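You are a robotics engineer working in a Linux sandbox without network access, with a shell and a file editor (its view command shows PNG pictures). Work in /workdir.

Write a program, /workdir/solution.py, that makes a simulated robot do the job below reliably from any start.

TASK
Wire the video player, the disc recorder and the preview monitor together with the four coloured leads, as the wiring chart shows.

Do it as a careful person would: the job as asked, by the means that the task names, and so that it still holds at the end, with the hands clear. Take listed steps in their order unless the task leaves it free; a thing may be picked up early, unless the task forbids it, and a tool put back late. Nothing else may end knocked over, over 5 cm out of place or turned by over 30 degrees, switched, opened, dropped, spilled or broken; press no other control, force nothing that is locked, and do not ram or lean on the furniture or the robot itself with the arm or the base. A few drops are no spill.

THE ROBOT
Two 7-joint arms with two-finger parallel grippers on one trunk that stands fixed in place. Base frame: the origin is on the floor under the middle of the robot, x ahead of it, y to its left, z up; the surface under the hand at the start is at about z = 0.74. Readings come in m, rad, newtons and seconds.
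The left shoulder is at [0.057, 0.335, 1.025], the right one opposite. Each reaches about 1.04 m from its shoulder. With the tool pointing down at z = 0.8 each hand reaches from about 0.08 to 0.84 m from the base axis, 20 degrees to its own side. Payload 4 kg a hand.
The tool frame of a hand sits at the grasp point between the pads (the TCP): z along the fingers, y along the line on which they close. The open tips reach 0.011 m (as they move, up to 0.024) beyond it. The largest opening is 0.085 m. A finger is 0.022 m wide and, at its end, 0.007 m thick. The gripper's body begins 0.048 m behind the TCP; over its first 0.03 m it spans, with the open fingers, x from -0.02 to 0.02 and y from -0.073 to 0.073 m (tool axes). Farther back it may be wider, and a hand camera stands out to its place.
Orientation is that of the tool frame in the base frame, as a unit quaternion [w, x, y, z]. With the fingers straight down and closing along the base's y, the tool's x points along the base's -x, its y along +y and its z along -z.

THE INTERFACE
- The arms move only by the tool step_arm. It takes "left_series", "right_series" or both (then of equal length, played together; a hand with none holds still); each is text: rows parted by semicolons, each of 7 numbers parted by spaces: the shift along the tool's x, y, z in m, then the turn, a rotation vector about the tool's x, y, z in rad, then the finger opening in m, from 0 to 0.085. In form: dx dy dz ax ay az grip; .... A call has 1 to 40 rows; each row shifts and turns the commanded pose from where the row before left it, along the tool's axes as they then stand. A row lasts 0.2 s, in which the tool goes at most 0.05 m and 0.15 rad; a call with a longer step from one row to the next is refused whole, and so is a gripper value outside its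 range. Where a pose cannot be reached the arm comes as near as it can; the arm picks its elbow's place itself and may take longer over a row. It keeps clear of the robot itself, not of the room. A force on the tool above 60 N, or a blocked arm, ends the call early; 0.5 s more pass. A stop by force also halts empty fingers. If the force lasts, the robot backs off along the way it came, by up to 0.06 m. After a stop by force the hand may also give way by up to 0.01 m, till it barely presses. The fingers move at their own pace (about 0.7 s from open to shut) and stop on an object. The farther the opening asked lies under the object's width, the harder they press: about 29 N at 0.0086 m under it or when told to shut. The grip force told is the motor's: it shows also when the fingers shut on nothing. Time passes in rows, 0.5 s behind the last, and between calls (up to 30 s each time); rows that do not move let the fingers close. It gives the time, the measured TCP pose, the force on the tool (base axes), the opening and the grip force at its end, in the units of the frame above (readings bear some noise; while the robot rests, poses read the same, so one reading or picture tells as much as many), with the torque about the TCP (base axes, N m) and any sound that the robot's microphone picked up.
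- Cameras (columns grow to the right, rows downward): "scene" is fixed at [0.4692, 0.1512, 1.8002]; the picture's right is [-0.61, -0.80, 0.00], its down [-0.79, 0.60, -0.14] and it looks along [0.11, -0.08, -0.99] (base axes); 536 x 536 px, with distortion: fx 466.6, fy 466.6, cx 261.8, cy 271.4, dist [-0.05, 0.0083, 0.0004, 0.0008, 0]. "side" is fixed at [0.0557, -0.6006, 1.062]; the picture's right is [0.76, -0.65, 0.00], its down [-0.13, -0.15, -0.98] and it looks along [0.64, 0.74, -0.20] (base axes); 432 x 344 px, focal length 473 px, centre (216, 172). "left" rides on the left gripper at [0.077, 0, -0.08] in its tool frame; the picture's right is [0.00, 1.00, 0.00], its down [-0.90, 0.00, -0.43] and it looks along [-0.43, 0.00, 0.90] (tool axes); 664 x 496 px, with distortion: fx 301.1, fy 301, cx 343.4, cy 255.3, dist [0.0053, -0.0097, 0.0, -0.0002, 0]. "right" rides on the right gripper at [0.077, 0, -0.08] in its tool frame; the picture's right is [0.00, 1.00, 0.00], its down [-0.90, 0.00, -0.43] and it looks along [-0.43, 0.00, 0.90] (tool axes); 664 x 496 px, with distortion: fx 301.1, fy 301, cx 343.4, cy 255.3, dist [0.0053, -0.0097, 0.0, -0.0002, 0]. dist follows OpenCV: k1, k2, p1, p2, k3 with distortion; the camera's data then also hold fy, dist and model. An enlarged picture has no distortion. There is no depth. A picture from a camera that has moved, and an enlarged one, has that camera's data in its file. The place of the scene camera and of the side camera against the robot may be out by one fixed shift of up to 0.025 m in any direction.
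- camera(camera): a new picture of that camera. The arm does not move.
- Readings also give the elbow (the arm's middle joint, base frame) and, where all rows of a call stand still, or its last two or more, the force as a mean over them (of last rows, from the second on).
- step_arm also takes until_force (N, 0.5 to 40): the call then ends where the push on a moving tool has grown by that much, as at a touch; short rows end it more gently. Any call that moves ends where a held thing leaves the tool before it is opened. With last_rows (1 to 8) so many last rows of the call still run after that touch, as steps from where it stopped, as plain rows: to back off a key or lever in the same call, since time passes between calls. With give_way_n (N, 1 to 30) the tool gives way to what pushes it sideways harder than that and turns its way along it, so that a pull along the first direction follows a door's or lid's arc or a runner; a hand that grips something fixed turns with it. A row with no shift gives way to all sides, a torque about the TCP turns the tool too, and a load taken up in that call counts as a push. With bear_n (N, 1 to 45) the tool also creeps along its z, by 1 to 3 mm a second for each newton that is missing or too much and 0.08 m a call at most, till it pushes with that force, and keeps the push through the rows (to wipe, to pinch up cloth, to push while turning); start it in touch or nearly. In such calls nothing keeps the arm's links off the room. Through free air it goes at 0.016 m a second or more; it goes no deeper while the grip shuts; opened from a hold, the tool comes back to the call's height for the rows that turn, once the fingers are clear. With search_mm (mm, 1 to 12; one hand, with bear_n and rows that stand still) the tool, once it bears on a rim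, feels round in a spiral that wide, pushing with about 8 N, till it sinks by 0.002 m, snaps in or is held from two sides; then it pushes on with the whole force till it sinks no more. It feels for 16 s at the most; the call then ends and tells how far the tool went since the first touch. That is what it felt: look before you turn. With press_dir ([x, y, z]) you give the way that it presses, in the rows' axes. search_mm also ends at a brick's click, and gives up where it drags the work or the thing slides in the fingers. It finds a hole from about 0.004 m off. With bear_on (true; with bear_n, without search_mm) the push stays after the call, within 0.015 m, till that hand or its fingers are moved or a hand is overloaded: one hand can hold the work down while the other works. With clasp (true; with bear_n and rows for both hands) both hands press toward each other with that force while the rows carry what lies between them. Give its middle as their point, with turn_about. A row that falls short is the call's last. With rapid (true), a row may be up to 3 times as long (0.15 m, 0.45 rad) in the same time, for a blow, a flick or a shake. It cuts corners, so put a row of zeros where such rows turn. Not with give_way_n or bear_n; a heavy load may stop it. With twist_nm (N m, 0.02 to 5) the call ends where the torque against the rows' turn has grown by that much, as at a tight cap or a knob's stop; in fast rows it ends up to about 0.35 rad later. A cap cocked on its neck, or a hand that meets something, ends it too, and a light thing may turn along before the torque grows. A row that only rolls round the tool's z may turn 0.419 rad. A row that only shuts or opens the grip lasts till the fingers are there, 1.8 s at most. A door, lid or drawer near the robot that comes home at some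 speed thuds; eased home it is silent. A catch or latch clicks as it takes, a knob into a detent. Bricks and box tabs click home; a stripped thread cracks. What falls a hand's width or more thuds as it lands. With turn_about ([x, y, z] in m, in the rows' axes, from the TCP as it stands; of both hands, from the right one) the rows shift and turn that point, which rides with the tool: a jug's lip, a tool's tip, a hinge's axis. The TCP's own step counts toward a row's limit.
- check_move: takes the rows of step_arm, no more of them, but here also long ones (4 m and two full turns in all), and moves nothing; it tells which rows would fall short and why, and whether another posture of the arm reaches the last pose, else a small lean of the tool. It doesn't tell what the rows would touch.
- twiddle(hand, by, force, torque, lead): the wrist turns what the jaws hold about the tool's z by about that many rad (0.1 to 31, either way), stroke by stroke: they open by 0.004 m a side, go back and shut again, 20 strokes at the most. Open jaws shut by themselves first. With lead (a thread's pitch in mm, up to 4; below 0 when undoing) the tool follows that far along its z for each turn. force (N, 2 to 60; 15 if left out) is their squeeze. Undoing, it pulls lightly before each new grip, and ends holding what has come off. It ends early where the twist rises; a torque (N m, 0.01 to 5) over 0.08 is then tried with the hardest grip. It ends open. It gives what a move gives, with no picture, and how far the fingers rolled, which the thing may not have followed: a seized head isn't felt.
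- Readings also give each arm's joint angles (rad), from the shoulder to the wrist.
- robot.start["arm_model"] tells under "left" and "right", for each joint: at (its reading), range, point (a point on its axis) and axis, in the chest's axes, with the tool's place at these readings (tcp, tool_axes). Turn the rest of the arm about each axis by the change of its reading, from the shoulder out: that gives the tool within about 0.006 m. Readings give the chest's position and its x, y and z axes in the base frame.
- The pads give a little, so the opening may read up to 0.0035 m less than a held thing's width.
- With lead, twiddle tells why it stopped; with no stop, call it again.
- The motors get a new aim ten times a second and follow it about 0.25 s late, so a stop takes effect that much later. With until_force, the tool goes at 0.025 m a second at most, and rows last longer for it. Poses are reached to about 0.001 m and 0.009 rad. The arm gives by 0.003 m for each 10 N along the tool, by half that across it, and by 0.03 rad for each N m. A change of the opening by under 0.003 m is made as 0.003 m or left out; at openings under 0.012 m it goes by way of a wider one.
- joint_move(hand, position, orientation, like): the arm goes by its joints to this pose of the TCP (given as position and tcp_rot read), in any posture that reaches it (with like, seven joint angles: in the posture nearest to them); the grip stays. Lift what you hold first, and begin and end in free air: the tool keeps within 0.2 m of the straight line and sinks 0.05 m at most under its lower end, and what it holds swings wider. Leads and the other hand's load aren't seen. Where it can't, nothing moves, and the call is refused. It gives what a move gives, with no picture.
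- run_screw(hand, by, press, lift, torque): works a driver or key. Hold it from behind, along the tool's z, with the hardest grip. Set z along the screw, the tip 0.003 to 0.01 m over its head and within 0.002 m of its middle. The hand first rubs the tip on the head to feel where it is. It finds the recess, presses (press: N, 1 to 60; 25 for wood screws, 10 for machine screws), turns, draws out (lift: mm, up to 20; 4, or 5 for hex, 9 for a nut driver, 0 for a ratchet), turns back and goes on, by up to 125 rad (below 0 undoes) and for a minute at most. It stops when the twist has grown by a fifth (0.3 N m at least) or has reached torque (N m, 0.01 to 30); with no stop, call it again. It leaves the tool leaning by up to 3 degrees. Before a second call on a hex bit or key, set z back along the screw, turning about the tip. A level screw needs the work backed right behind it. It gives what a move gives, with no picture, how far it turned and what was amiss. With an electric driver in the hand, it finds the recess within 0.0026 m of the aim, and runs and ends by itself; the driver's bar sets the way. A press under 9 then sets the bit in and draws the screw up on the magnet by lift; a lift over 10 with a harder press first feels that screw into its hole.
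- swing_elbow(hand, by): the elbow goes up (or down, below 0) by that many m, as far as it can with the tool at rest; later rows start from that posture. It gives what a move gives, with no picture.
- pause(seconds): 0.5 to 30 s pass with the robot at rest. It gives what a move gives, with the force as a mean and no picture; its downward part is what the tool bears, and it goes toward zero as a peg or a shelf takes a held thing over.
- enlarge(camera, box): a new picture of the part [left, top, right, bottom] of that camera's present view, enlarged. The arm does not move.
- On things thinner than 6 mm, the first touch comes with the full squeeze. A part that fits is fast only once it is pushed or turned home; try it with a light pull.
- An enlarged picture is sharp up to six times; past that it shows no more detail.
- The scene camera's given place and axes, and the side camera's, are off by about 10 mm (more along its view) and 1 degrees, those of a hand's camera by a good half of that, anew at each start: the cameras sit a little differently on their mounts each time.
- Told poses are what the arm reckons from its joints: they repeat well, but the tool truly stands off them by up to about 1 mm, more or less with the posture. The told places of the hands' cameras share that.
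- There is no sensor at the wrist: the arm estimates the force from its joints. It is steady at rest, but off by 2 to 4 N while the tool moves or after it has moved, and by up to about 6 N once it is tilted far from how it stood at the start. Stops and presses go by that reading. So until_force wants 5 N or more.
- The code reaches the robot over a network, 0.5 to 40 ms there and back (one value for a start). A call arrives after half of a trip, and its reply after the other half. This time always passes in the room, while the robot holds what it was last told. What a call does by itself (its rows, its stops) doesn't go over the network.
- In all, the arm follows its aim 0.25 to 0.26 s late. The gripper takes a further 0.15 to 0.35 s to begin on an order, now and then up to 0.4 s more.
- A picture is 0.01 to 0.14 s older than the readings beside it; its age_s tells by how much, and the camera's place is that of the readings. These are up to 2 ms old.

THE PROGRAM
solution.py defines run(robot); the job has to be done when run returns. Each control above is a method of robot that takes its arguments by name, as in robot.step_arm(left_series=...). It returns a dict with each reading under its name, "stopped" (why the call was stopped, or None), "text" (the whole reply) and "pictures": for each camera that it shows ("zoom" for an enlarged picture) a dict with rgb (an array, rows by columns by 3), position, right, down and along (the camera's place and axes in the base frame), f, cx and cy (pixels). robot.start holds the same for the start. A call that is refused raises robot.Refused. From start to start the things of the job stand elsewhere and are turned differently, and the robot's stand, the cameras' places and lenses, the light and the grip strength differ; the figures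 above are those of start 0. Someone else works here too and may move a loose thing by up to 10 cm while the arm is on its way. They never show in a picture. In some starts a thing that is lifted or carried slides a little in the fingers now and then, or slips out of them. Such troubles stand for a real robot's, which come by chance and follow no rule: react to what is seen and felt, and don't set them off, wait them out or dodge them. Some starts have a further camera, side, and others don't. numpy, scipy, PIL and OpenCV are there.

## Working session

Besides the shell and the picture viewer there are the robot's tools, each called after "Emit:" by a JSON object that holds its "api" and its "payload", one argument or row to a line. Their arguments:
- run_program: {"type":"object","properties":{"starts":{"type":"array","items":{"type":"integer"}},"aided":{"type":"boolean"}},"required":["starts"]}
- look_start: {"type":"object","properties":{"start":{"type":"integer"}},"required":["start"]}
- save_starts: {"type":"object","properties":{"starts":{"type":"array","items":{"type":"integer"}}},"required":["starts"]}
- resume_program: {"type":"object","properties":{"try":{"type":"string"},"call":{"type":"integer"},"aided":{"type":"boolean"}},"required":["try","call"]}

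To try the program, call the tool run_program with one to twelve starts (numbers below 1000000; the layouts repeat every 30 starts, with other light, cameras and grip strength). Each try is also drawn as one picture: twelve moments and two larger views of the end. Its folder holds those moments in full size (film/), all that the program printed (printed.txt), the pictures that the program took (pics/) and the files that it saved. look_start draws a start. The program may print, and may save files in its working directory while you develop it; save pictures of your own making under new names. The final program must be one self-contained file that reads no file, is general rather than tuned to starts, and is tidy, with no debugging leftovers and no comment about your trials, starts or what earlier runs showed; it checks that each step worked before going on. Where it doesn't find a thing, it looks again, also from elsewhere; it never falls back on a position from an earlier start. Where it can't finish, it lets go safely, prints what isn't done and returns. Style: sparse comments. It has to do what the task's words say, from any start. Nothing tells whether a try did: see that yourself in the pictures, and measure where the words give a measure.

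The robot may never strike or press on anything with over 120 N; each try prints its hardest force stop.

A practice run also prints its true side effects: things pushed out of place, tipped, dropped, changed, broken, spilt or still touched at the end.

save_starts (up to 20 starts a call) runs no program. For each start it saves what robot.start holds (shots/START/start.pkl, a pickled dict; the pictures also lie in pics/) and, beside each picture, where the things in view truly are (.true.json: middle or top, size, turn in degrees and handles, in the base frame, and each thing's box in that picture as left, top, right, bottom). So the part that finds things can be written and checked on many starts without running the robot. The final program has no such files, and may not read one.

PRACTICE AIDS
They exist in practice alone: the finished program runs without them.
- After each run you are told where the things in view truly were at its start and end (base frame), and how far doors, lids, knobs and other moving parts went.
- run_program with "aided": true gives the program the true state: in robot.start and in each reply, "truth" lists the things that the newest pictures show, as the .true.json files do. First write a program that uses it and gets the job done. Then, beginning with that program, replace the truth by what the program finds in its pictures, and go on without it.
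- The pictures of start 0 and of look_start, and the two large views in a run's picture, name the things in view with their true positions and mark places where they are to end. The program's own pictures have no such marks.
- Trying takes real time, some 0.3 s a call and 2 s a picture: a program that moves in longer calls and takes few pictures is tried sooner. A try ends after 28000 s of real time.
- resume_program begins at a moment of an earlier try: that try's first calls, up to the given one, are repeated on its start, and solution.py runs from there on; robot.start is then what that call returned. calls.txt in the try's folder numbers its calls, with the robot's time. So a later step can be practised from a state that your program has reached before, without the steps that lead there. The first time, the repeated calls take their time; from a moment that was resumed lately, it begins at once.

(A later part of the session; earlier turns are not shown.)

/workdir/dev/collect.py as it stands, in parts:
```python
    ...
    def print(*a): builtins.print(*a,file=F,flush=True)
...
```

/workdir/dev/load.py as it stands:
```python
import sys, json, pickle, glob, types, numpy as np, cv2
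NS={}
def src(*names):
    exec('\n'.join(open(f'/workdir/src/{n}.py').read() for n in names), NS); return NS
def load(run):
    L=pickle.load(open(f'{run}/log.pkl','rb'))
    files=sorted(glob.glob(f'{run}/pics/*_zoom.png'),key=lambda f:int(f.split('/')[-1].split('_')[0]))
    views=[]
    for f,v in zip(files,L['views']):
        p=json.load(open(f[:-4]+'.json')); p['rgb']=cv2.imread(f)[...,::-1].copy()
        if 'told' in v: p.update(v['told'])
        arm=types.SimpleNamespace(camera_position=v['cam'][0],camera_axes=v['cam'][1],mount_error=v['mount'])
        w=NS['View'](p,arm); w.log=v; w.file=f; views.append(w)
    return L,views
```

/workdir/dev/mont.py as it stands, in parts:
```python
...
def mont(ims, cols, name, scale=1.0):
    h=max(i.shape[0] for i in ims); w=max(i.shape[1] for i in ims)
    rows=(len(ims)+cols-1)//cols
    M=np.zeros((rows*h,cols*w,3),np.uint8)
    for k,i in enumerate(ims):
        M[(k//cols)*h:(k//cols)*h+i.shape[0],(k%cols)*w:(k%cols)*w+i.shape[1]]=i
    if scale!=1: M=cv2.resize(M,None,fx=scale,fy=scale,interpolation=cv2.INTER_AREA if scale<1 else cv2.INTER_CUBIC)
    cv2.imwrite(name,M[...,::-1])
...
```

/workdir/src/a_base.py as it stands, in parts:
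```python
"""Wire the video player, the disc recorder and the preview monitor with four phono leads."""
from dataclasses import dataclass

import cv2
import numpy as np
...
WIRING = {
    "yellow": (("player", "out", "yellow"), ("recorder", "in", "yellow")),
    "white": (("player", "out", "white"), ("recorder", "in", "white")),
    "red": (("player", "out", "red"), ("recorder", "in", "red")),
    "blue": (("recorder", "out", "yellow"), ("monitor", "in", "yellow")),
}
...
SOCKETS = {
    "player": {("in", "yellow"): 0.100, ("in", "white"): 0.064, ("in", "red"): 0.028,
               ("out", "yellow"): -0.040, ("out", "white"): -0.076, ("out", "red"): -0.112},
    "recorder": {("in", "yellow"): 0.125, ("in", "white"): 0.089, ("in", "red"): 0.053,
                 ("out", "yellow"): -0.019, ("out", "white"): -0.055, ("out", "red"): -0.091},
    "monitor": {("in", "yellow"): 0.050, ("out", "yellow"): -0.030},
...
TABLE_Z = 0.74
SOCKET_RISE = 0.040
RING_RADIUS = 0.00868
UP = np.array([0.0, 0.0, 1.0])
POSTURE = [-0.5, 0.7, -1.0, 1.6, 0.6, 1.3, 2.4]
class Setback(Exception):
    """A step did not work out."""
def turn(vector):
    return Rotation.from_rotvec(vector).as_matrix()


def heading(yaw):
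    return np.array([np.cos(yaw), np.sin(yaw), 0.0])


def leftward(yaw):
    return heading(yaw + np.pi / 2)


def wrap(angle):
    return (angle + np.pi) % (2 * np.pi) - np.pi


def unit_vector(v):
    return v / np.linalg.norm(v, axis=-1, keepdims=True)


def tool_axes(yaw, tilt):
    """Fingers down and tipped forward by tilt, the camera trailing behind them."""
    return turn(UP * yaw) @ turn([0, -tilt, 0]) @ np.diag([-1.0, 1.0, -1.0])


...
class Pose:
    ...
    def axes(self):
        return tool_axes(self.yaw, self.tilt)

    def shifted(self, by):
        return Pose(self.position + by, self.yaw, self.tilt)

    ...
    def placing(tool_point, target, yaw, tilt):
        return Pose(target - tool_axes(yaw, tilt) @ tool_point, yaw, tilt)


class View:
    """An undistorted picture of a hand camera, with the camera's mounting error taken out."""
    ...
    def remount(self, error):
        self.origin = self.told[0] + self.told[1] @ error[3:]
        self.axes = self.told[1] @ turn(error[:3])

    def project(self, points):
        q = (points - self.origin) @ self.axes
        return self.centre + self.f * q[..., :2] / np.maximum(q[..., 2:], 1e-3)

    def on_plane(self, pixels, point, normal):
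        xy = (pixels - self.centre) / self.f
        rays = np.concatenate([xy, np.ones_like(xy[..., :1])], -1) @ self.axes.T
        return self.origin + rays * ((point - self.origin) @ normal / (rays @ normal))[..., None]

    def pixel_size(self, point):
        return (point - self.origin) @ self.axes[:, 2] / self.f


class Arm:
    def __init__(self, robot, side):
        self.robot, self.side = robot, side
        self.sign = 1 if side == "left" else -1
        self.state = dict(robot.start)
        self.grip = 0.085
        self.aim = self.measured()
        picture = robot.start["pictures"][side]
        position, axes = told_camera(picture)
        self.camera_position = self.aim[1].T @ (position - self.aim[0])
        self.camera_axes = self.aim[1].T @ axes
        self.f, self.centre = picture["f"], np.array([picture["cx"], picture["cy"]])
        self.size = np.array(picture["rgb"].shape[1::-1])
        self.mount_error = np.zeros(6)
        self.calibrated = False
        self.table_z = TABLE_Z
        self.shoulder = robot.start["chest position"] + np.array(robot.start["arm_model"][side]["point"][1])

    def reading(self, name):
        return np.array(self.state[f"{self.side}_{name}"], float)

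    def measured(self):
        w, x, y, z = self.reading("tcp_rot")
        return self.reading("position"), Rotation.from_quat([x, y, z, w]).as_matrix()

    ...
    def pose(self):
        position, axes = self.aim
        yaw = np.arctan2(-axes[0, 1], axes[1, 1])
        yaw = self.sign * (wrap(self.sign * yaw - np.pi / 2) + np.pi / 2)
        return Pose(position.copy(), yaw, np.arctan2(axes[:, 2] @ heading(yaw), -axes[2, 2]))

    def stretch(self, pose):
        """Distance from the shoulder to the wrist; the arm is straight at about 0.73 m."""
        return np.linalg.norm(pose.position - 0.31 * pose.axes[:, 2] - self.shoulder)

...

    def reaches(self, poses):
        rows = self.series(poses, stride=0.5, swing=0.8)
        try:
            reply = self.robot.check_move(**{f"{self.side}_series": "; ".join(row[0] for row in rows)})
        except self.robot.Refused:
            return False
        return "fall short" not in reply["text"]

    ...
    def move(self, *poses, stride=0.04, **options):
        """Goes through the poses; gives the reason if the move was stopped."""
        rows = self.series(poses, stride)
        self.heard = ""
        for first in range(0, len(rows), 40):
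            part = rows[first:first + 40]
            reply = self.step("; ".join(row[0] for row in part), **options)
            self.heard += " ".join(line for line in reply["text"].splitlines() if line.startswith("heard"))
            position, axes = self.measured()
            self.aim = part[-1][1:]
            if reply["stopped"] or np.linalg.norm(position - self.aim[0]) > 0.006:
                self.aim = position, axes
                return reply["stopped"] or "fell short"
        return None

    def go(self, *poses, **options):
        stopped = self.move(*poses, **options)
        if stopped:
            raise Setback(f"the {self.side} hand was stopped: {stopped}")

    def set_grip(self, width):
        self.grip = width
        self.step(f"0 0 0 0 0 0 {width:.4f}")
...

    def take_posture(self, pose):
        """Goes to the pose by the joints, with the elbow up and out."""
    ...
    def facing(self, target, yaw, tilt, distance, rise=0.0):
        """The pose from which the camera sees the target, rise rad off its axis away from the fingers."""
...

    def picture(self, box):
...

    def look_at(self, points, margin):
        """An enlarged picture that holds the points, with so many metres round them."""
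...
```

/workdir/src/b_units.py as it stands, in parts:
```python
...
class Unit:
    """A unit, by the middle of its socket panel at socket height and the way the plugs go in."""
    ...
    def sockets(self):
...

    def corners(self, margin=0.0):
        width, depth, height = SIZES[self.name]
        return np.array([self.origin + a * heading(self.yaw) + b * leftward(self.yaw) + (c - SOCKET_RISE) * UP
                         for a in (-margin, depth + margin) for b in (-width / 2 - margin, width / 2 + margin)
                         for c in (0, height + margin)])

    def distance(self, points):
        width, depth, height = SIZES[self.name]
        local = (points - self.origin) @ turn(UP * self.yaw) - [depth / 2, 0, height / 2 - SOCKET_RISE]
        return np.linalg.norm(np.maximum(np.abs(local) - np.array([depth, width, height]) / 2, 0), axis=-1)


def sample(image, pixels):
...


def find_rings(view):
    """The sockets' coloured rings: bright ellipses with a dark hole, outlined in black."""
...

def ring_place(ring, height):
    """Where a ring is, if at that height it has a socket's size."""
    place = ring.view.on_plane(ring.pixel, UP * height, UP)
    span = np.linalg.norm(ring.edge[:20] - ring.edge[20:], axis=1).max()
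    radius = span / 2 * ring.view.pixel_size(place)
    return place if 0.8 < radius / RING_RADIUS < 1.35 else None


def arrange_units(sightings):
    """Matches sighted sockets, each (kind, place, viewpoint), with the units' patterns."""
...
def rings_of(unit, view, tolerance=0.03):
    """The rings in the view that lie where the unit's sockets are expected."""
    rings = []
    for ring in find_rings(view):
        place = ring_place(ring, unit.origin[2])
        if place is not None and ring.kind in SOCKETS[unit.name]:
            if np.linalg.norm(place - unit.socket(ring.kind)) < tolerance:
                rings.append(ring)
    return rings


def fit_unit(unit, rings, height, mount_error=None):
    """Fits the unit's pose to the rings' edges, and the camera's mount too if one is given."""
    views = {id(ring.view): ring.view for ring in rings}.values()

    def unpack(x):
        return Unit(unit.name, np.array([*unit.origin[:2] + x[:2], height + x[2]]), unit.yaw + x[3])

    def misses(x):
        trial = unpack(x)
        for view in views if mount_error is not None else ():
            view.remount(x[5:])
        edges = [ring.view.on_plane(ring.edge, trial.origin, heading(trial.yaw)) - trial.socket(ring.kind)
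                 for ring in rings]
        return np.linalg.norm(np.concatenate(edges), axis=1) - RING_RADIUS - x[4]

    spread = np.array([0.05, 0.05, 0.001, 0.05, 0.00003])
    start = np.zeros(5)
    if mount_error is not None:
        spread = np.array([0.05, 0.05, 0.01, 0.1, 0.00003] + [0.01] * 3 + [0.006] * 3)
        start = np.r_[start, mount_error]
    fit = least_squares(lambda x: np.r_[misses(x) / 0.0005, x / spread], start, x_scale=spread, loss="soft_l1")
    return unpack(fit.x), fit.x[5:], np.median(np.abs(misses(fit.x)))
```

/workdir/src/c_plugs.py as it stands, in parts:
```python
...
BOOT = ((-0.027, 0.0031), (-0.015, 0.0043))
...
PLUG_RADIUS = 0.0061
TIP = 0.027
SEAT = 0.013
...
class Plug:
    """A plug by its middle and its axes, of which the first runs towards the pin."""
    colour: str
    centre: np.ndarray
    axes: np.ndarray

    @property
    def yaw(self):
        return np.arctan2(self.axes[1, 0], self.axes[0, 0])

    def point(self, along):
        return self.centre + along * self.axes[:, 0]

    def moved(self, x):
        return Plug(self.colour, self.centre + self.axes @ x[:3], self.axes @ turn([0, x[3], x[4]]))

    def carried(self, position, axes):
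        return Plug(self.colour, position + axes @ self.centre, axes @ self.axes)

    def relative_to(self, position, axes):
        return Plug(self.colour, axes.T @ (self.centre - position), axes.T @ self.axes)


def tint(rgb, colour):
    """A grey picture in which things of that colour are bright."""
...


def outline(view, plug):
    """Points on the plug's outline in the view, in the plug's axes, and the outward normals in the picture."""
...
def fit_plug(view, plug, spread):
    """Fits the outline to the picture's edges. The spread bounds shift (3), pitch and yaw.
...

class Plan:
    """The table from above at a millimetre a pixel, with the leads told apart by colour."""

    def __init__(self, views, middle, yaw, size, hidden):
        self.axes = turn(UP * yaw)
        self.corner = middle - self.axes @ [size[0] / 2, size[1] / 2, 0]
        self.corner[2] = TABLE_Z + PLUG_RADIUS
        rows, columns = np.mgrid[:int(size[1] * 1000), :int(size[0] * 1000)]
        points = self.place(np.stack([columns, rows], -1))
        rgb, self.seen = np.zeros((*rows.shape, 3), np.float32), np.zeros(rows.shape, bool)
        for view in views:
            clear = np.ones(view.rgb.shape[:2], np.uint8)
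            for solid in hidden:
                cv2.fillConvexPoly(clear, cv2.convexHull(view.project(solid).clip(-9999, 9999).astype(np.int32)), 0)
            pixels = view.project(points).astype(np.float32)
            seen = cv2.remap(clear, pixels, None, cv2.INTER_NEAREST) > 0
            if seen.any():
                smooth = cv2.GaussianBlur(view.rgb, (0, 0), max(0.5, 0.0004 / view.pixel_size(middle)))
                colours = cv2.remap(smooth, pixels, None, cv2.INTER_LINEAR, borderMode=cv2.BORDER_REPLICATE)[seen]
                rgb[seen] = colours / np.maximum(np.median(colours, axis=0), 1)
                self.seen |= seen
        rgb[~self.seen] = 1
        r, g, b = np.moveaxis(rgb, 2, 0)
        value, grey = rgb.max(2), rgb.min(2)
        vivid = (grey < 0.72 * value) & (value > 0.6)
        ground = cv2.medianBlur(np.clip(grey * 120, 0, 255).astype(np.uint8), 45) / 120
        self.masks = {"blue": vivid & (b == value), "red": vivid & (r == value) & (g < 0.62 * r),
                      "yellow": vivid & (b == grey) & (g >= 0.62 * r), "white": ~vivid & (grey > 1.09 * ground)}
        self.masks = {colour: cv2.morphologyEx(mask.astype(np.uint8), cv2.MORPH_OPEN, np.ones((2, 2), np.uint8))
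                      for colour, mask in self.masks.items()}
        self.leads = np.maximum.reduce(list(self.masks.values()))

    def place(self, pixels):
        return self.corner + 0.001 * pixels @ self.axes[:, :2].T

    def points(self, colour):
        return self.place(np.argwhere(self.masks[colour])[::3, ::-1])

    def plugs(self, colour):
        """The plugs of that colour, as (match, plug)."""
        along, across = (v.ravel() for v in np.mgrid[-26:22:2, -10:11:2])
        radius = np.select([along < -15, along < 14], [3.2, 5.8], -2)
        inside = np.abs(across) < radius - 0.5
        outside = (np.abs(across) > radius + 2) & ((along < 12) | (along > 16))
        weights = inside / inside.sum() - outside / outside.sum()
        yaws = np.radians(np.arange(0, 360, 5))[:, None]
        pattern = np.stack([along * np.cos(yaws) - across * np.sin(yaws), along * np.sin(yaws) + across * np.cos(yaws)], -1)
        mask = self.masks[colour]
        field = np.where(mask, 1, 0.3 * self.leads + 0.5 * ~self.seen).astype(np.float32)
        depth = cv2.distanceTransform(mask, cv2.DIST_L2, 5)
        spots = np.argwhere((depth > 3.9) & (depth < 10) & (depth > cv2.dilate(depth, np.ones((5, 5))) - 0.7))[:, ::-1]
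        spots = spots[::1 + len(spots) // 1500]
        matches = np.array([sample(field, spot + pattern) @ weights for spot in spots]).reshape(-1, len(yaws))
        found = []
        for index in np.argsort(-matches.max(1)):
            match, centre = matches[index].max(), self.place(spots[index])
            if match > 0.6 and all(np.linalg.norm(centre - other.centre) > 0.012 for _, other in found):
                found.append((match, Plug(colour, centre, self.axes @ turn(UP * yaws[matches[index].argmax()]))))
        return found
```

View /workdir/dev/v.png

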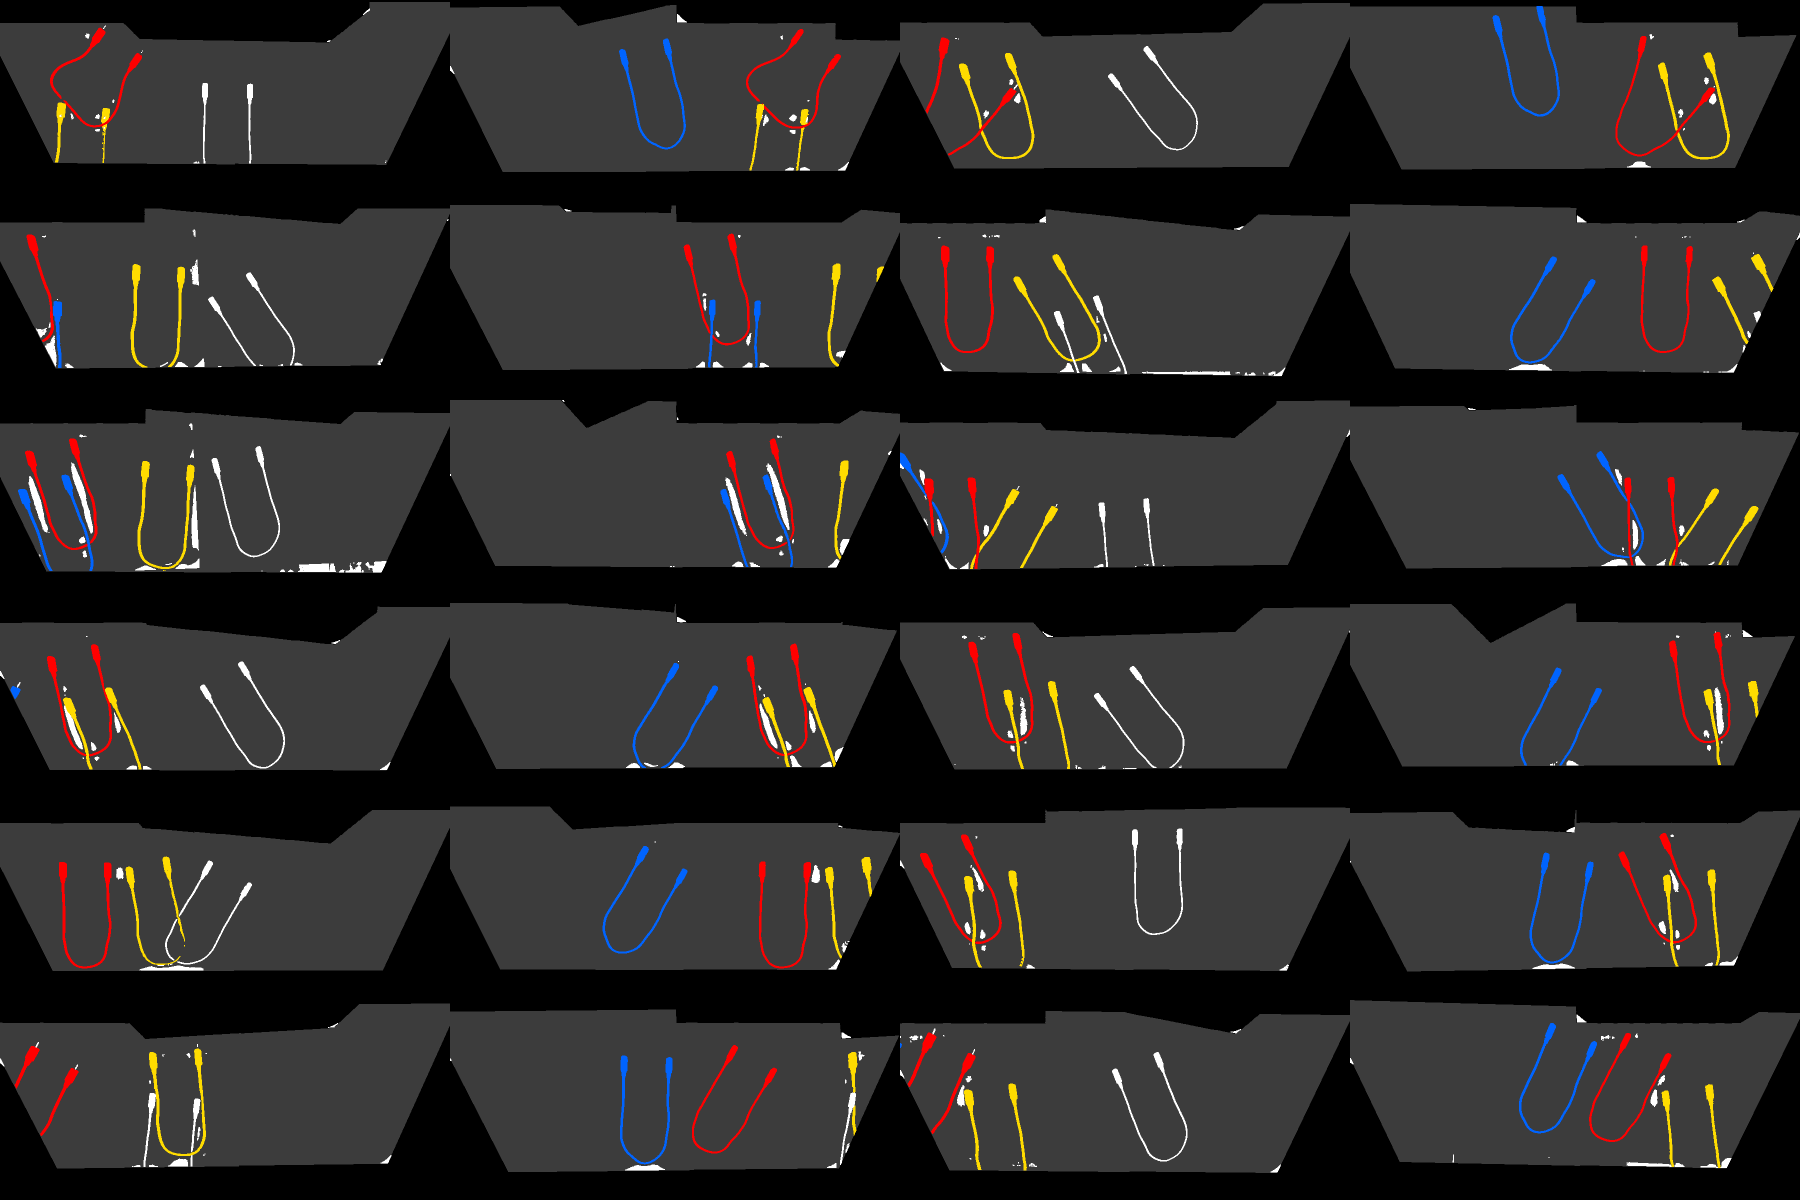

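```bash
cd /workdir && python - <<'E'
s=open('src/c_plugs.py').read()
s=s[:s.index('class Plan:')]
s+='''class Plan:
    """A view redrawn from above at a millimetre a pixel, with the leads told apart by colour."""

    def __init__(self, view, hidden):
        height, width = view.rgb.shape[:2]
        level = (TABLE_Z + PLUG_RADIUS) * UP
        frame = view.on_plane(np.array([[0, 0], [width, 0], [0, height], [width, height]]), level, UP)
        self.corner = np.maximum(frame.min(0), view.origin - 0.5)
        columns, rows = (1000 * (np.minimum(frame.max(0), view.origin + 0.5) - self.corner))[:2].astype(int)
        pixels = view.project(self.place(np.dstack(np.meshgrid(range(columns), range(rows))))).astype(np.float32)
        clear = np.ones((height, width), np.uint8)
        for solid in hidden:
            cv2.fillConvexPoly(clear, cv2.convexHull(view.project(solid).clip(-9999, 9999).astype(np.int32)), 0)
        self.seen = cv2.remap(clear, pixels, None, cv2.INTER_NEAREST) > 0
        blur = max(0.5, 0.0004 / view.pixel_size(frame.mean(0)))
        rgb = cv2.remap(cv2.GaussianBlur(view.rgb, (0, 0), blur), pixels, None, cv2.INTER_LINEAR).astype(np.float32)
        rgb /= np.maximum(np.median(rgb[self.seen], axis=0), 1) if self.seen.any() else 255
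        rgb[~self.seen] = 1
        r, g, b = np.moveaxis(rgb, 2, 0)
        value, grey = rgb.max(2), rgb.min(2)
        vivid = (grey < 0.75 * value) & (value > 0.6)
        ground = cv2.dilate(cv2.medianBlur(np.clip(grey * 120, 0, 255).astype(np.uint8), 61), np.ones((31, 31))) / 120
        kinds = {"blue": vivid & (b == value), "red": vivid & (r == value) & (g < 0.62 * r),
                 "yellow": vivid & (b == grey) & (g >= 0.62 * r), "white": ~vivid & (grey > 1.08 * ground)}
        self.masks = {}
        for colour, kind in kinds.items():
            strength = tint(rgb, colour) - (0.9 * ground if colour == "white" else 0)
            mask = kind & (strength > 0.5 * cv2.dilate(strength.astype(np.float32), np.ones((7, 7))))
            _, labels, stats, _ = cv2.connectedComponentsWithStats(mask.astype(np.uint8))
            self.masks[colour] = (mask & (stats[labels, cv2.CC_STAT_AREA] > 50)).astype(np.uint8)

    def place(self, pixels):
        return self.corner + 0.001 * pixels @ np.eye(2, 3)

    def points(self, colour):
        return self.place(np.argwhere(self.masks[colour])[::3, ::-1])

    def plugs(self, colour):
        """The plugs of that colour, as (match, plug), the best first."""
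        along, across = (v.ravel() for v in np.mgrid[-33:24:2, -10:11:2])
        body = (np.abs(along + 1) < 13) & (np.abs(across) < 5)
        tail = (along < -15) & (across == 0)
        ahead = (along > 16) & (np.abs(across) > 1) & (np.abs(across) < 7)
        beside = (along < 12) & (np.abs(across) > np.where(along < -19, 5, 9))
        regions = np.array([region / region.sum() for region in (body, tail, ahead, beside)]).T
        yaws = np.radians(np.arange(0, 360, 5))
        pattern = np.array([np.column_stack([along, across]) @ turn(UP * yaw)[:2, :2].T for yaw in yaws])
        mask = self.masks[colour]
        unknown = np.maximum.reduce([~self.seen, *self.masks.values()])
        field = np.where(mask, 1, 0.4 * unknown).astype(np.float32)
        depth = cv2.distanceTransform(mask, cv2.DIST_L2, 5)
        spots = np.argwhere((depth > 3.9) & (depth < 11) & (depth > cv2.dilate(depth, np.ones((5, 5))) - 0.7))[:, ::-1]
        spots = spots[::1 + len(spots) // 1000]
        filled = np.array([sample(field, spot + pattern) @ regions for spot in spots]).reshape(-1, len(yaws), 4)
        matches = filled[..., 0] * np.sqrt(filled[..., 1]) * (1 - filled[..., 2]) * (1 - filled[..., 3])
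        return distinct([(row.max(), Plug(colour, self.place(spot), turn(UP * yaws[row.argmax()])))
                         for spot, row in zip(spots, matches) if row.max() > 0.5])


def distinct(matches):
    found = []
    for match, plug in sorted(matches, key=lambda pair: -pair[0]):
        if all(np.linalg.norm(plug.centre - other.centre) > 0.022 for _, other in found):
            found.append((match, plug))
    return found
'''
open('src/c_plugs.py','w').write(s)
E
cat > dev/t_plan.py <<'E'
import sys,time; sys.path.insert(0,'/workdir/dev')
from load import *; from mont import mont
N=src('a_base','b_units','c_plugs'); globals().update({k:v for k,v in N.items() if not k.startswith('__')})
ims=[]; good=[]
COL={'yellow':(255,220,0),'red':(255,0,0),'blue':(0,100,255),'white':(255,255,255)}
for run in sorted(glob.glob('runs/010_*'))+glob.glob('runs/009_*'):
    L,V=load(run)
    units={k:Unit(k,*v) for k,v in L['units'].items()}; rec=units['recorder']
    views=[v for v in V if v.log['box'][1]==25]; t=time.time()
    plans=[Plan(v,[u.corners(0.012) for u in units.values()]) for v in views]
    truth={tuple(t['centre']):t for v in views for t in v.log['truth'] if 'plug' in t['name']}
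    im=np.zeros((700,1300,3),np.uint8); out=[]
    for c in COL:
        q=(np.concatenate([p.points(c) for p in plans])-rec.origin)@turn(UP*rec.yaw)
        im[np.clip(100-q[:,0]*1000,0,699).astype(int),np.clip(700-q[:,1]*1000,0,1299).astype(int)]=COL[c]
        T=[t for t in truth.values() if c in t['name']]
        for m,p in distinct([x for plan in plans for x in plan.plugs(c)]):
            d=[np.linalg.norm(p.centre-t['centre']) for t in T]
            if d and min(d)<0.01:
                t_=T.pop(int(np.argmin(d))); good.append((m,min(d)*1e3,abs(np.degrees(wrap(p.yaw-np.radians(t_['yaw']+90))))))
            else: out.append(f"FALSE {c} {m:.2f} {p.centre[:2].round(2)}")
        out+= [f"MISS {c} {t_['centre']}" for t_ in T]
    print(run[5:],f'{time.time()-t:.1f}s',' | '.join(out)[:300]); ims.append(cv2.dilate(im[:500],np.ones((2,2))))
print(np.percentile(good,[0,5,50,95,100],axis=0).round(2))
mont(ims,3,'dev/v.png',0.42)
E
python dev/t_plan.py
```

```text
010_start0 0.5s FALSE red 0.60 [0.6  0.16]
010_start1 0.5s FALSE yellow 0.51 [ 0.6  -0.02] | FALSE blue 0.74 [ 0.7  -0.36] | FALSE blue 0.56 [ 0.67 -0.45] | MISS blue [0.713, -0.366, 0.746]
010_start2 0.6s FALSE yellow 0.55 [0.56 0.1 ] | FALSE yellow 0.52 [0.57 0.01] | FALSE red 0.57 [ 0.64 -0.19] | FALSE red 0.54 [ 0.62 -0.28] | FALSE white 0.53 [ 0.44 -0.16]
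010_start29 0.7s FALSE yellow 0.54 [0.48 0.41] | FALSE red 0.52 [0.57 0.4 ]
010_start3 0.6s FALSE yellow 0.53 [0.54 0.16] | FALSE yellow 0.52 [0.55 0.07] | FALSE red 0.52 [ 0.6  -0.06] | FALSE white 0.60 [0.37 0.38]
010_start4 0.5s FALSE blue 0.53 [ 0.6  -0.27]
010_start5 0.5s FALSE yellow 0.51 [0.46 0.  ] | FALSE red 0.53 [0.56 0.05]
010_start6 0.6s FALSE yellow 0.51 [0.49 0.06] | FALSE red 0.53 [ 0.58 -0.01]
010_start7 0.5s FALSE yellow 0.53 [0.52 0.15] | FALSE red 0.52 [0.51 0.02]
010_start8 0.5s FALSE yellow 0.52 [0.54 0.08] | FALSE yellow 0.50 [ 0.53 -0.01] | FALSE red 0.53 [ 0.61 -0.  ]
009_start18 0.6s FALSE yellow 0.53 [0.45 0.54]
009_start15 0.6s FALSE yellow 0.52 [0.43 0.04] | FALSE white 0.52 [ 0.32 -0.02]
[[0.83 0.16 0.  ]
 [0.99 0.63 0.  ]
 [1.   2.1  1.  ]
 [1.   4.54 3.  ]
 [1.   5.46 5.  ]]
```

View /workdir/dev/v.png

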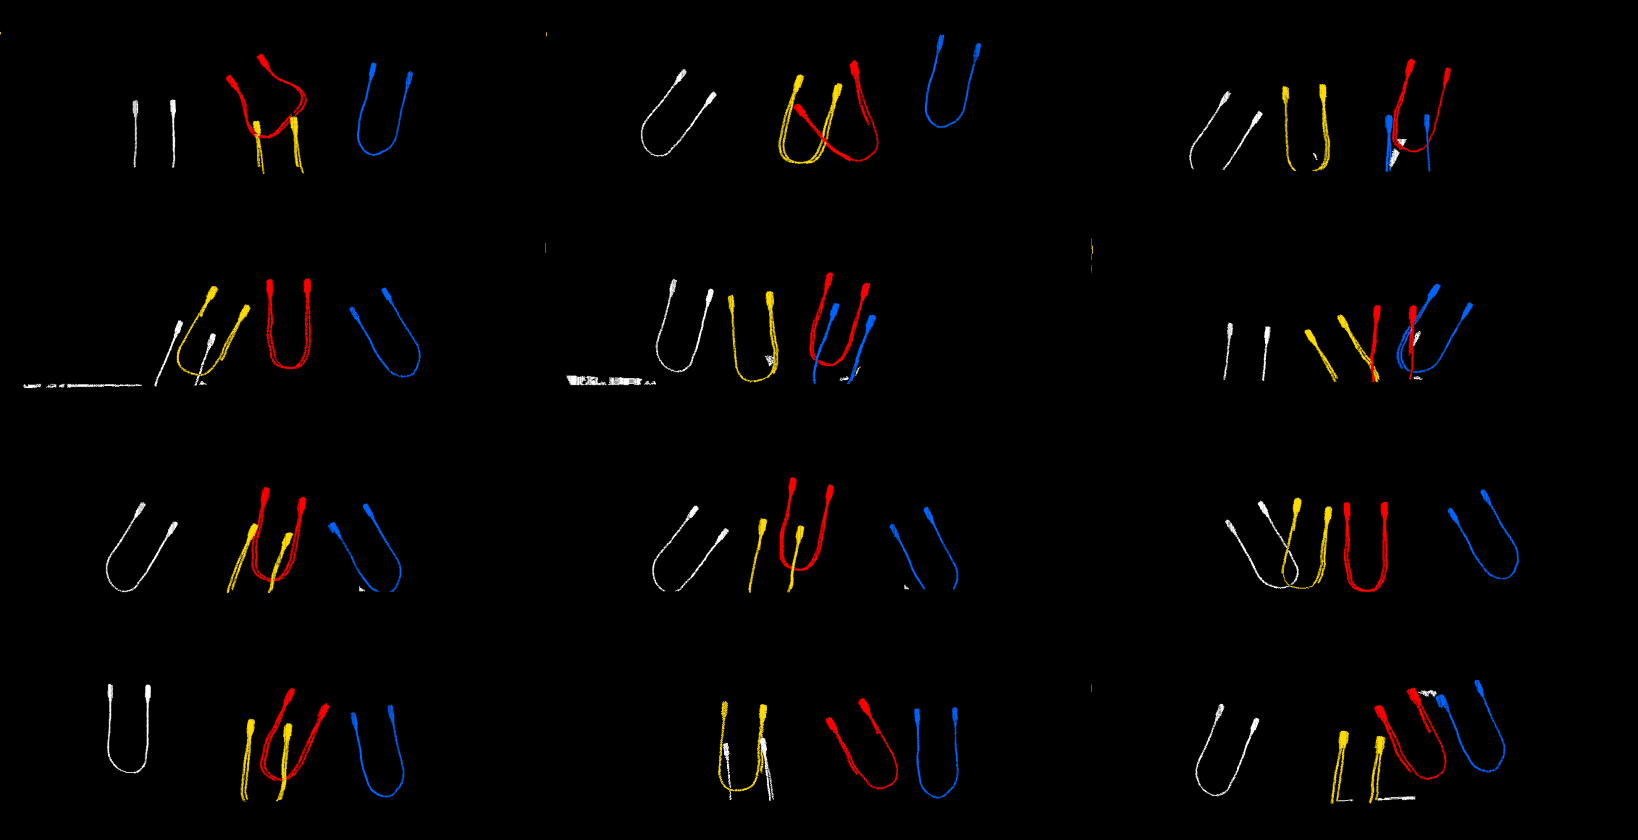

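```bash
cd /workdir && cat > dev/t_fit.py <<'E'
import sys,time; sys.path.insert(0,'/workdir/dev')
from load import *; from mont import mont
text='\n'.join(open(f'/workdir/src/{n}.py').read() for n in ('a_base','b_units','c_plugs'))
exec(text.replace("[0.05, 0.05, 0.01, 0.1, 0.00003]",f"[0.05, 0.05, {sys.argv[1]}, 0.1, 0.00003]").replace('loss="soft_l1")','loss="soft_l1")'),NS)
globals().update({k:v for k,v in NS.items() if not k.startswith('__')})
ims=[]; R=[]
for run in sorted(glob.glob('runs/010_*'))+glob.glob('runs/009_*'):
    L,V=load(run)
    units={k:Unit(k,*v) for k,v in L['units'].items()}; rec=units['recorder']
    mounts={}
    for side in ('left','right'):
        cal=[v for v in V if v.log['side']==side and v.log['box'][1] not in (25,130) and 'plug' not in v.log['notes']]
        if cal:
            u,mounts[side],miss=fit_unit(rec,[r for v in cal for r in rings_of(rec,v)],0.78,np.zeros(6))
            if len(sys.argv)>2: print(u.origin[2].round(4),end=' ')
    for v in V:
        if 'plug' not in v.log['notes']: continue
        v.remount(mounts[v.log['side']])
        t=v.log['notes']['plug']; c=t['name'].split()[0]; t0=time.time()
        cands=Plan(v,[u.corners(0.012) for u in units.values()]).plugs(c)
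        m,p=min(cands,key=lambda x:np.linalg.norm(x[1].centre-t['centre']))
        f,q=fit_plug(v,p,np.array([.004,.004,.0003,.01,.15]))
        d=(f.centre-t['centre'])@turn(UP*f.yaw)*1e3
        R.append([m,q,*d,np.degrees(wrap(f.yaw-np.radians(t['yaw']+90))),(p.centre-f.centre)@f.axes[:,0]*1e3,time.time()-t0,v.log['side']=='left'])
        if q<0.85 or len(ims)<2:
            im=v.rgb.copy(); loc,_=outline(v,f)
            for x in v.project(f.centre+loc@f.axes.T): cv2.circle(im,tuple(int(a) for a in np.round(x*16)),12,(0,255,0),-1,cv2.LINE_AA,4)
            cv2.putText(im,f'{q:.2f}',(200,100),0,0.8,(255,0,255),2); ims.append(im[70:400,200:460])
R=np.array(R); np.set_printoptions(suppress=True,linewidth=150)
print(); print(np.percentile(R,[0,5,50,95,100],axis=0).round(2)); print(R[R[:,-1]==1].mean(0).round(2),R[R[:,-1]==0].mean(0).round(2),R.std(0).round(2))
mont(ims[:12],6,'dev/v.png',1)
E
python dev/t_fit.py 0.01; python dev/t_fit.py 0.00005 1
```

```text
[[ 0.56  0.07 -2.84 -2.42 -4.69 -0.97 -2.48  0.05  0.  ]
 [ 0.96  1.   -1.69 -1.81 -2.87 -0.41 -1.31  0.06  0.  ]
 [ 1.    1.    0.41  0.18 -0.14  0.03 -0.05  0.06  1.  ]
 [ 1.    1.    2.18  1.59  0.37  0.51  2.15  0.08  1.  ]
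 [ 1.    1.   11.58  2.54  3.01  7.34  2.72  0.1   1.  ]]
[ 0.99  0.98  0.43  0.03 -0.94  0.19 -0.    0.07  1.  ] [ 1.    1.    0.43  0.11 -0.66 -0.02  0.28  0.06  0.  ] [0.05 0.1  1.66 1.05 1.27 0.82 1.07 0.01 0.49]
0.78 0.78 0.778 0.7801 0.78 0.7809 0.7799 0.7809 0.7795 0.7788 0.7801 0.7795 0.78 0.7795 0.7808 0.7789 0.78 0.7782 0.78 0.78 0.7787 0.7798 
[[ 0.58  0.14 -2.05 -2.65 -3.06 -1.18 -2.71  0.05  0.  ]
 [ 0.95  0.98 -1.05 -2.05 -1.82 -0.43 -1.28  0.05  0.  ]
 [ 1.    1.    0.37 -0.04 -0.09  0.13  0.22  0.06  1.  ]
 [ 1.    1.    2.42  1.49  0.26  0.65  2.37  0.08  1.  ]
 [ 1.    1.   13.09  1.93  0.53  8.54  3.21  0.09  1.  ]]
[ 0.99  0.98  0.8  -0.18 -0.51  0.33  0.36  0.06  1.  ] [ 0.99  1.    0.29  0.05 -0.63  0.02  0.34  0.06  0.  ] [0.05 0.09 1.67 1.06 0.78 0.94 1.1  0.01 0.49]
```

View /workdir/dev/v.png

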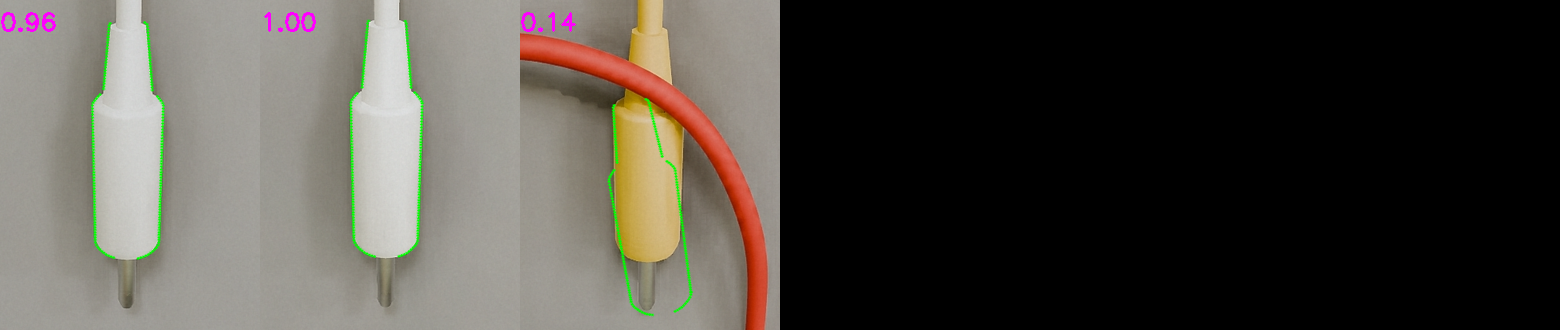

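```bash
cd /workdir && python - <<'E'
s=open('src/a_base.py').read()
s=s.replace('''        self.table_z = TABLE_Z
''','''        self.parked = False
        self.heard = ""
''')
s=s.replace('''        yaw = np.arctan2(-axes[0, 1], axes[1, 1])
        yaw = self.sign * (wrap(self.sign * yaw - np.pi / 2) + np.pi / 2)
        return Pose(position.copy(), yaw, np.arctan2(axes[:, 2] @ heading(yaw), -axes[2, 2]))
''','''        yaw = self.unwound(np.arctan2(-axes[0, 1], axes[1, 1]))
        return Pose(position.copy(), yaw, np.arctan2(axes[:, 2] @ heading(yaw), -axes[2, 2]))

    def unwound(self, yaw):
        """The same heading, within the turn that this wrist can make."""
        return self.sign * (wrap(self.sign * yaw - np.pi / 2) + np.pi / 2)
''')
a=s.index('    def stretch(self'); b=s.index('    def reaches(')
s=s[:a]+'''    def strain(self, pose):
        """Zero for a comfortable pose, and above one where it is hardly in reach."""
        reach = pose.position - 0.31 * pose.axes[:, 2] - self.shoulder
        stretch = np.linalg.norm(reach)
        twist = self.sign * (self.unwound(pose.yaw) - np.arctan2(reach[1], reach[0]))
        return max(0, (stretch - 0.63) / 0.09, (0.38 - stretch) / 0.06, (-0.4 - twist) / 0.7, (twist - 2.2) / 0.8) ** 2

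    def path(self, poses, stride, swing=0.12, start=None):
        last = start or self.pose
        for pose in poses:
            shift, tilt = pose.position - last.position, pose.tilt - last.tilt
            yaw = self.unwound(pose.yaw) - self.unwound(last.yaw)
            count = max(1, int(np.ceil(max(np.linalg.norm(shift) / stride, np.hypot(yaw, tilt) / swing) - 1e-6)))
            for part in np.arange(1, count + 1) / count:
                yield Pose(last.position + part * shift, last.yaw + part * yaw, last.tilt + part * tilt)
            last = pose

    def series(self, poses, stride, swing=0.12):
        (position, axes), rows = self.aim, []
        for pose in self.path(poses, stride, swing):
            shift, turned = axes.T @ (pose.position - position), Rotation.from_matrix(axes.T @ pose.axes).as_rotvec()
            position, axes = pose.position, pose.axes
            rows.append((" ".join(f"{v:.6f}" for v in (*shift, *turned, self.grip)), position, axes))
        return rows

'''+s[b:]
s=s.replace('''        self.heard = ""
        for first in range''','''        self.heard, self.parked = "", False
        for first in range''')
s=s.replace('''    def shifted(self, by):''','''    def shifted(self, by):''').replace('''    @property
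    def axes(self):
        return tool_axes(self.yaw, self.tilt)''','''    @cached_property
    def axes(self):
        return tool_axes(self.yaw, self.tilt)''').replace("from dataclasses import dataclass\n","from dataclasses import dataclass\nfrom functools import cached_property\n")
s=s.replace('''    return turn(UP * yaw) @ turn([0, -tilt, 0]) @ np.diag([-1.0, 1.0, -1.0])''','''    ahead = heading(yaw)
    return np.column_stack([-np.cos(tilt) * ahead - np.sin(tilt) * UP, leftward(yaw),
                            np.sin(tilt) * ahead - np.cos(tilt) * UP])''')
open('src/a_base.py','w').write(s)

s=open('src/b_units.py').read()
s=s.replace("def fit_unit(unit, rings, height, mount_error=None):","def fit_unit(unit, rings, mount_error=None):")
s=s.replace("np.array([*unit.origin[:2] + x[:2], height + x[2]])","np.array([*unit.origin[:2] + x[:2], SOCKET_Z + x[2]])")
s=s.replace("[0.05, 0.05, 0.001, 0.05, 0.00003]","[0.05, 0.05, 0.002, 0.03, 0.00001]").replace("[0.05, 0.05, 0.01, 0.1, 0.00003]","[0.05, 0.05, 0.00001, 0.1, 0.00003]")
s=s.replace("def ring_place(ring, height):","def ring_place(ring):").replace("if at that height it has a socket's size","if at a socket's height it has a socket's size").replace("ring.pixel, UP * height, UP","ring.pixel, UP * SOCKET_Z, UP").replace("ring_place(ring, unit.origin[2])","ring_place(ring)")
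s=s.replace("(c - SOCKET_RISE) * UP","(c + TABLE_Z - SOCKET_Z) * UP").replace("height / 2 - SOCKET_RISE]","height / 2 + TABLE_Z - SOCKET_Z]")
open('src/b_units.py','w').write(s)
s=open('src/a_base.py').read().replace("SOCKET_RISE = 0.040","SOCKET_Z = TABLE_Z + 0.040"); open('src/a_base.py','w').write(s)

s=open('src/c_plugs.py').read()
s=s.replace("if row.max() > 0.5]","if row.max() > 0.64]")
s=s.replace('''class Plan:''','''def seat_gap(view, plug):
    """How far a plug stands out of its socket, by where along its axis the socket's ring is seen."""
    value = cv2.GaussianBlur(view.rgb.max(2).astype(np.float32), (0, 0), 0.8)
    around = np.radians(np.arange(-15, 196, 5))
    spokes = np.column_stack([np.cos(around), np.sin(around)]) @ plug.axes[:, 1:].T
    gaps = np.arange(-0.003, 0.014, 0.0001)
    centres = plug.point(SEAT + gaps[:, None, None])
    inner, outer = (sample(value, view.project(centres + (RING_RADIUS + r) * spokes)) for r in (-0.0004, 0.0004))
    return gaps[((inner - outer) / (inner + outer + 20)).mean(1).argmax()]


class Plan:''')
s=s.replace('''        height, width = view.rgb.shape[:2]
        level''','''        self.viewpoint = view.origin
        height, width = view.rgb.shape[:2]
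        level''')
s=s.replace('''    def points(self, colour):
        return self.place(np.argwhere(self.masks[colour])[::3, ::-1])
''','''    def covers(self, colour, points):
        return sample(self.masks[colour].astype(np.float32), 1000 * (points - self.corner))

    def cord(self, plug):
        """Places along the plug's cord, a centimetre apart, each as a plug that points the same way round."""
        place, yaw, places = plug.point(BOOT[0][0]), plug.yaw, []
        bends = np.radians(sorted(range(-36, 37, 4), key=abs))
        for _ in range(18):
            ways = np.array([heading(yaw + bend) for bend in bends])
            cover = self.covers(plug.colour, place - np.arange(0.004, 0.025, 0.002)[:, None, None] * ways).mean(0)
            if cover.max() < 0.3:
                break
            yaw += np.average(bends, weights=cover > 0.9 * cover.max())
            place = place - 0.01 * heading(yaw)
            places.append(Plug(plug.colour, place, turn(UP * yaw)))
        return places
''')
s=s.replace('''            self.masks[colour] = (mask & (stats[labels, cv2.CC_STAT_AREA] > 50)).astype(np.uint8)
''','''            self.masks[colour] = (mask & (stats[labels, cv2.CC_STAT_AREA] > 50)).astype(np.uint8)
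        self.points = {colour: self.place(np.argwhere(mask)[::4, ::-1]) for colour, mask in self.masks.items()}
''')
open('src/c_plugs.py','w').write(s)
E
cat > src/d_plan.py <<'E'


# The nearly shut hand as balls (x, y, z, radius) in the tool frame.
HAND = np.array([(0, 0, -0.10, 0.04), (0, 0, -0.15, 0.047), (0, 0, -0.20, 0.047), (0, 0, -0.26, 0.05),
                 (0.085, 0, -0.095, 0.024)]
                + [(x, side * y, z, radius) for side in (1, -1) for x, y, z, radius in (
                    (0, 0.010, 0.012, 0.011), (0, 0.018, -0.015, 0.015), (0, 0.034, -0.05, 0.02),
                    (-0.046, 0.01, -0.097, 0.015), (0.06, 0.03, -0.155, 0.025))])
PAD_CORNER = np.array([0.011, 0.0, 0.0237])
OPENING = 0.022
HOVER = 0.07
CORD_SPAN = 0.33


@dataclass
class Sighting:
    plug: Plug
    plan: Plan


@dataclass
class Move:
    """Takes a plug, or its cord, and brings it into a socket or to a better place on the table."""
    cost: float
    arm: Arm
    plug: Plug
    grasp: Pose
    release: Pose
    socket: tuple = None
    by_cord: bool = False

    @property
    def kind(self):
        return self.arm.side, self.socket, self.by_cord


def grasp_of(plug, tilt, backwards=False, rise=0.0015):
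    """The pose that holds the plug's rear half, so that the fingers stay short of the panel."""
    yaw = plug.yaw + np.pi * backwards
    corner = plug.centre - (0.010 if backwards else 0.012) * heading(yaw)
    corner[2] += rise - PLUG_RADIUS
    return Pose.placing(PAD_CORNER, corner, yaw, tilt)


def carrying(grasp, plug, goal):
    """The pose in which the plug, taken with that grasp, lies at the goal."""
    held = grasp.axes.T @ (plug.centre - grasp.position)
    return Pose.placing(held, goal.centre, grasp.yaw + goal.yaw - plug.yaw, grasp.tilt)


def clutter(plug, plans, own_width=0.0095):
    """How much of other cords lies where the fingers come down; from 1 on they would meet one."""
    total = 0.0
    for plan in plans:
        for colour, points in plan.points.items():
            along, across = ((points - plug.centre) @ plug.axes[:, :2]).T
            near = (np.abs(across) > own_width) | (colour != plug.colour)
            under = near & (np.abs(along + 0.009) < 0.009) & (np.abs(across) < 0.019)
            beside = near & (np.abs(along + 0.004) < 0.018) & (np.abs(across) < 0.022)
            across_it = near & (np.abs(along + 0.004) < 0.018) & (np.abs(across) < 0.004)
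            total += under.sum() / 4 + beside.sum() / 60 + across_it.sum() / 5
    return min(total, 2.0)


class Bench:
    """What is known of the units and the plugs, and the choice of the next move."""

    def __init__(self, arms):
        self.arms = arms
        self.units = {}
        self.seated = {}
        self.tried = []

    def open_sockets(self, colour):
        return [socket for socket in WIRING[colour] if socket not in self.seated]

    def seat(self, socket, colour):
        unit = self.units[socket[0]]
        return Plug(colour, unit.socket(socket[1:]) - SEAT * heading(unit.yaw), turn(UP * unit.yaw))

    def hidden(self):
        """The solids that hide the table or could be taken for loose plugs."""
        solids = [unit.corners(0.008) for unit in self.units.values()]
        box = np.array([(a, b, c) for a in (-0.03, 0.013) for b in (-0.011, 0.011) for c in (-0.01, 0.01)])
        for socket, colour in self.seated.items():
            plug = self.seat(socket, colour)
            solids.append(plug.centre + box @ plug.axes.T)
        return solids

    def clearance(self, pose):
        centres = pose.position + HAND[:, :3] @ pose.axes.T
        gaps = [unit.distance(centres) for unit in self.units.values()]
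        for socket, colour in self.seated.items():
            axis = self.seat(socket, colour).point(np.array([[0.005], [-0.01], [-0.025]]))
            gaps.append(np.linalg.norm(centres[:, None] - axis, axis=2).min(1) - PLUG_RADIUS)
        return (np.array(gaps) - HAND[:, 3]).min() if gaps else 1.0

    def route(self, arm, goal, start=None):
        """Waypoints to the goal, as low as keeps the hand off the leads and the units."""
        start = start or arm.pose
        margin = min(0.02, self.clearance(start), self.clearance(goal)) - 0.002
        for height in TABLE_Z + np.array([0.09, 0.13, 0.18, 0.24]):
            poses = [end.shifted(UP * max(0, height - end.position[2])) for end in (start, goal)] + [goal]
            if all(self.clearance(pose) > margin for pose in arm.path(poses, 0.03, 0.25, start)):
                break
        return poses

    def look_pose(self, seat_pose, socket):
        """Above and a little beside the socket, from where the camera sees it past the plug in the hand."""
        unit = self.units[socket[0]]
        side = np.sign(np.mean(list(SOCKETS[unit.name].values())) - SOCKETS[unit.name][socket[1:]])
        return seat_pose.shifted(0.065 * UP - 0.04 * heading(unit.yaw) + side * 0.02 * leftward(unit.yaw))

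    def effort(self, arm, *poses):
        """What it costs the arm to take these poses; infinite if the hand would touch something."""
        strain = max(arm.strain(pose) for pose in poses)
        if strain > 1.6:
            return np.inf
        gap = min(self.clearance(pose) for pose in poses)
        return np.inf if gap < 0.003 else 0.5 * strain + (strain > 1) + 100 * max(0, 0.006 - gap)

    def insertions(self, plug):
        for socket in self.open_sockets(plug.colour):
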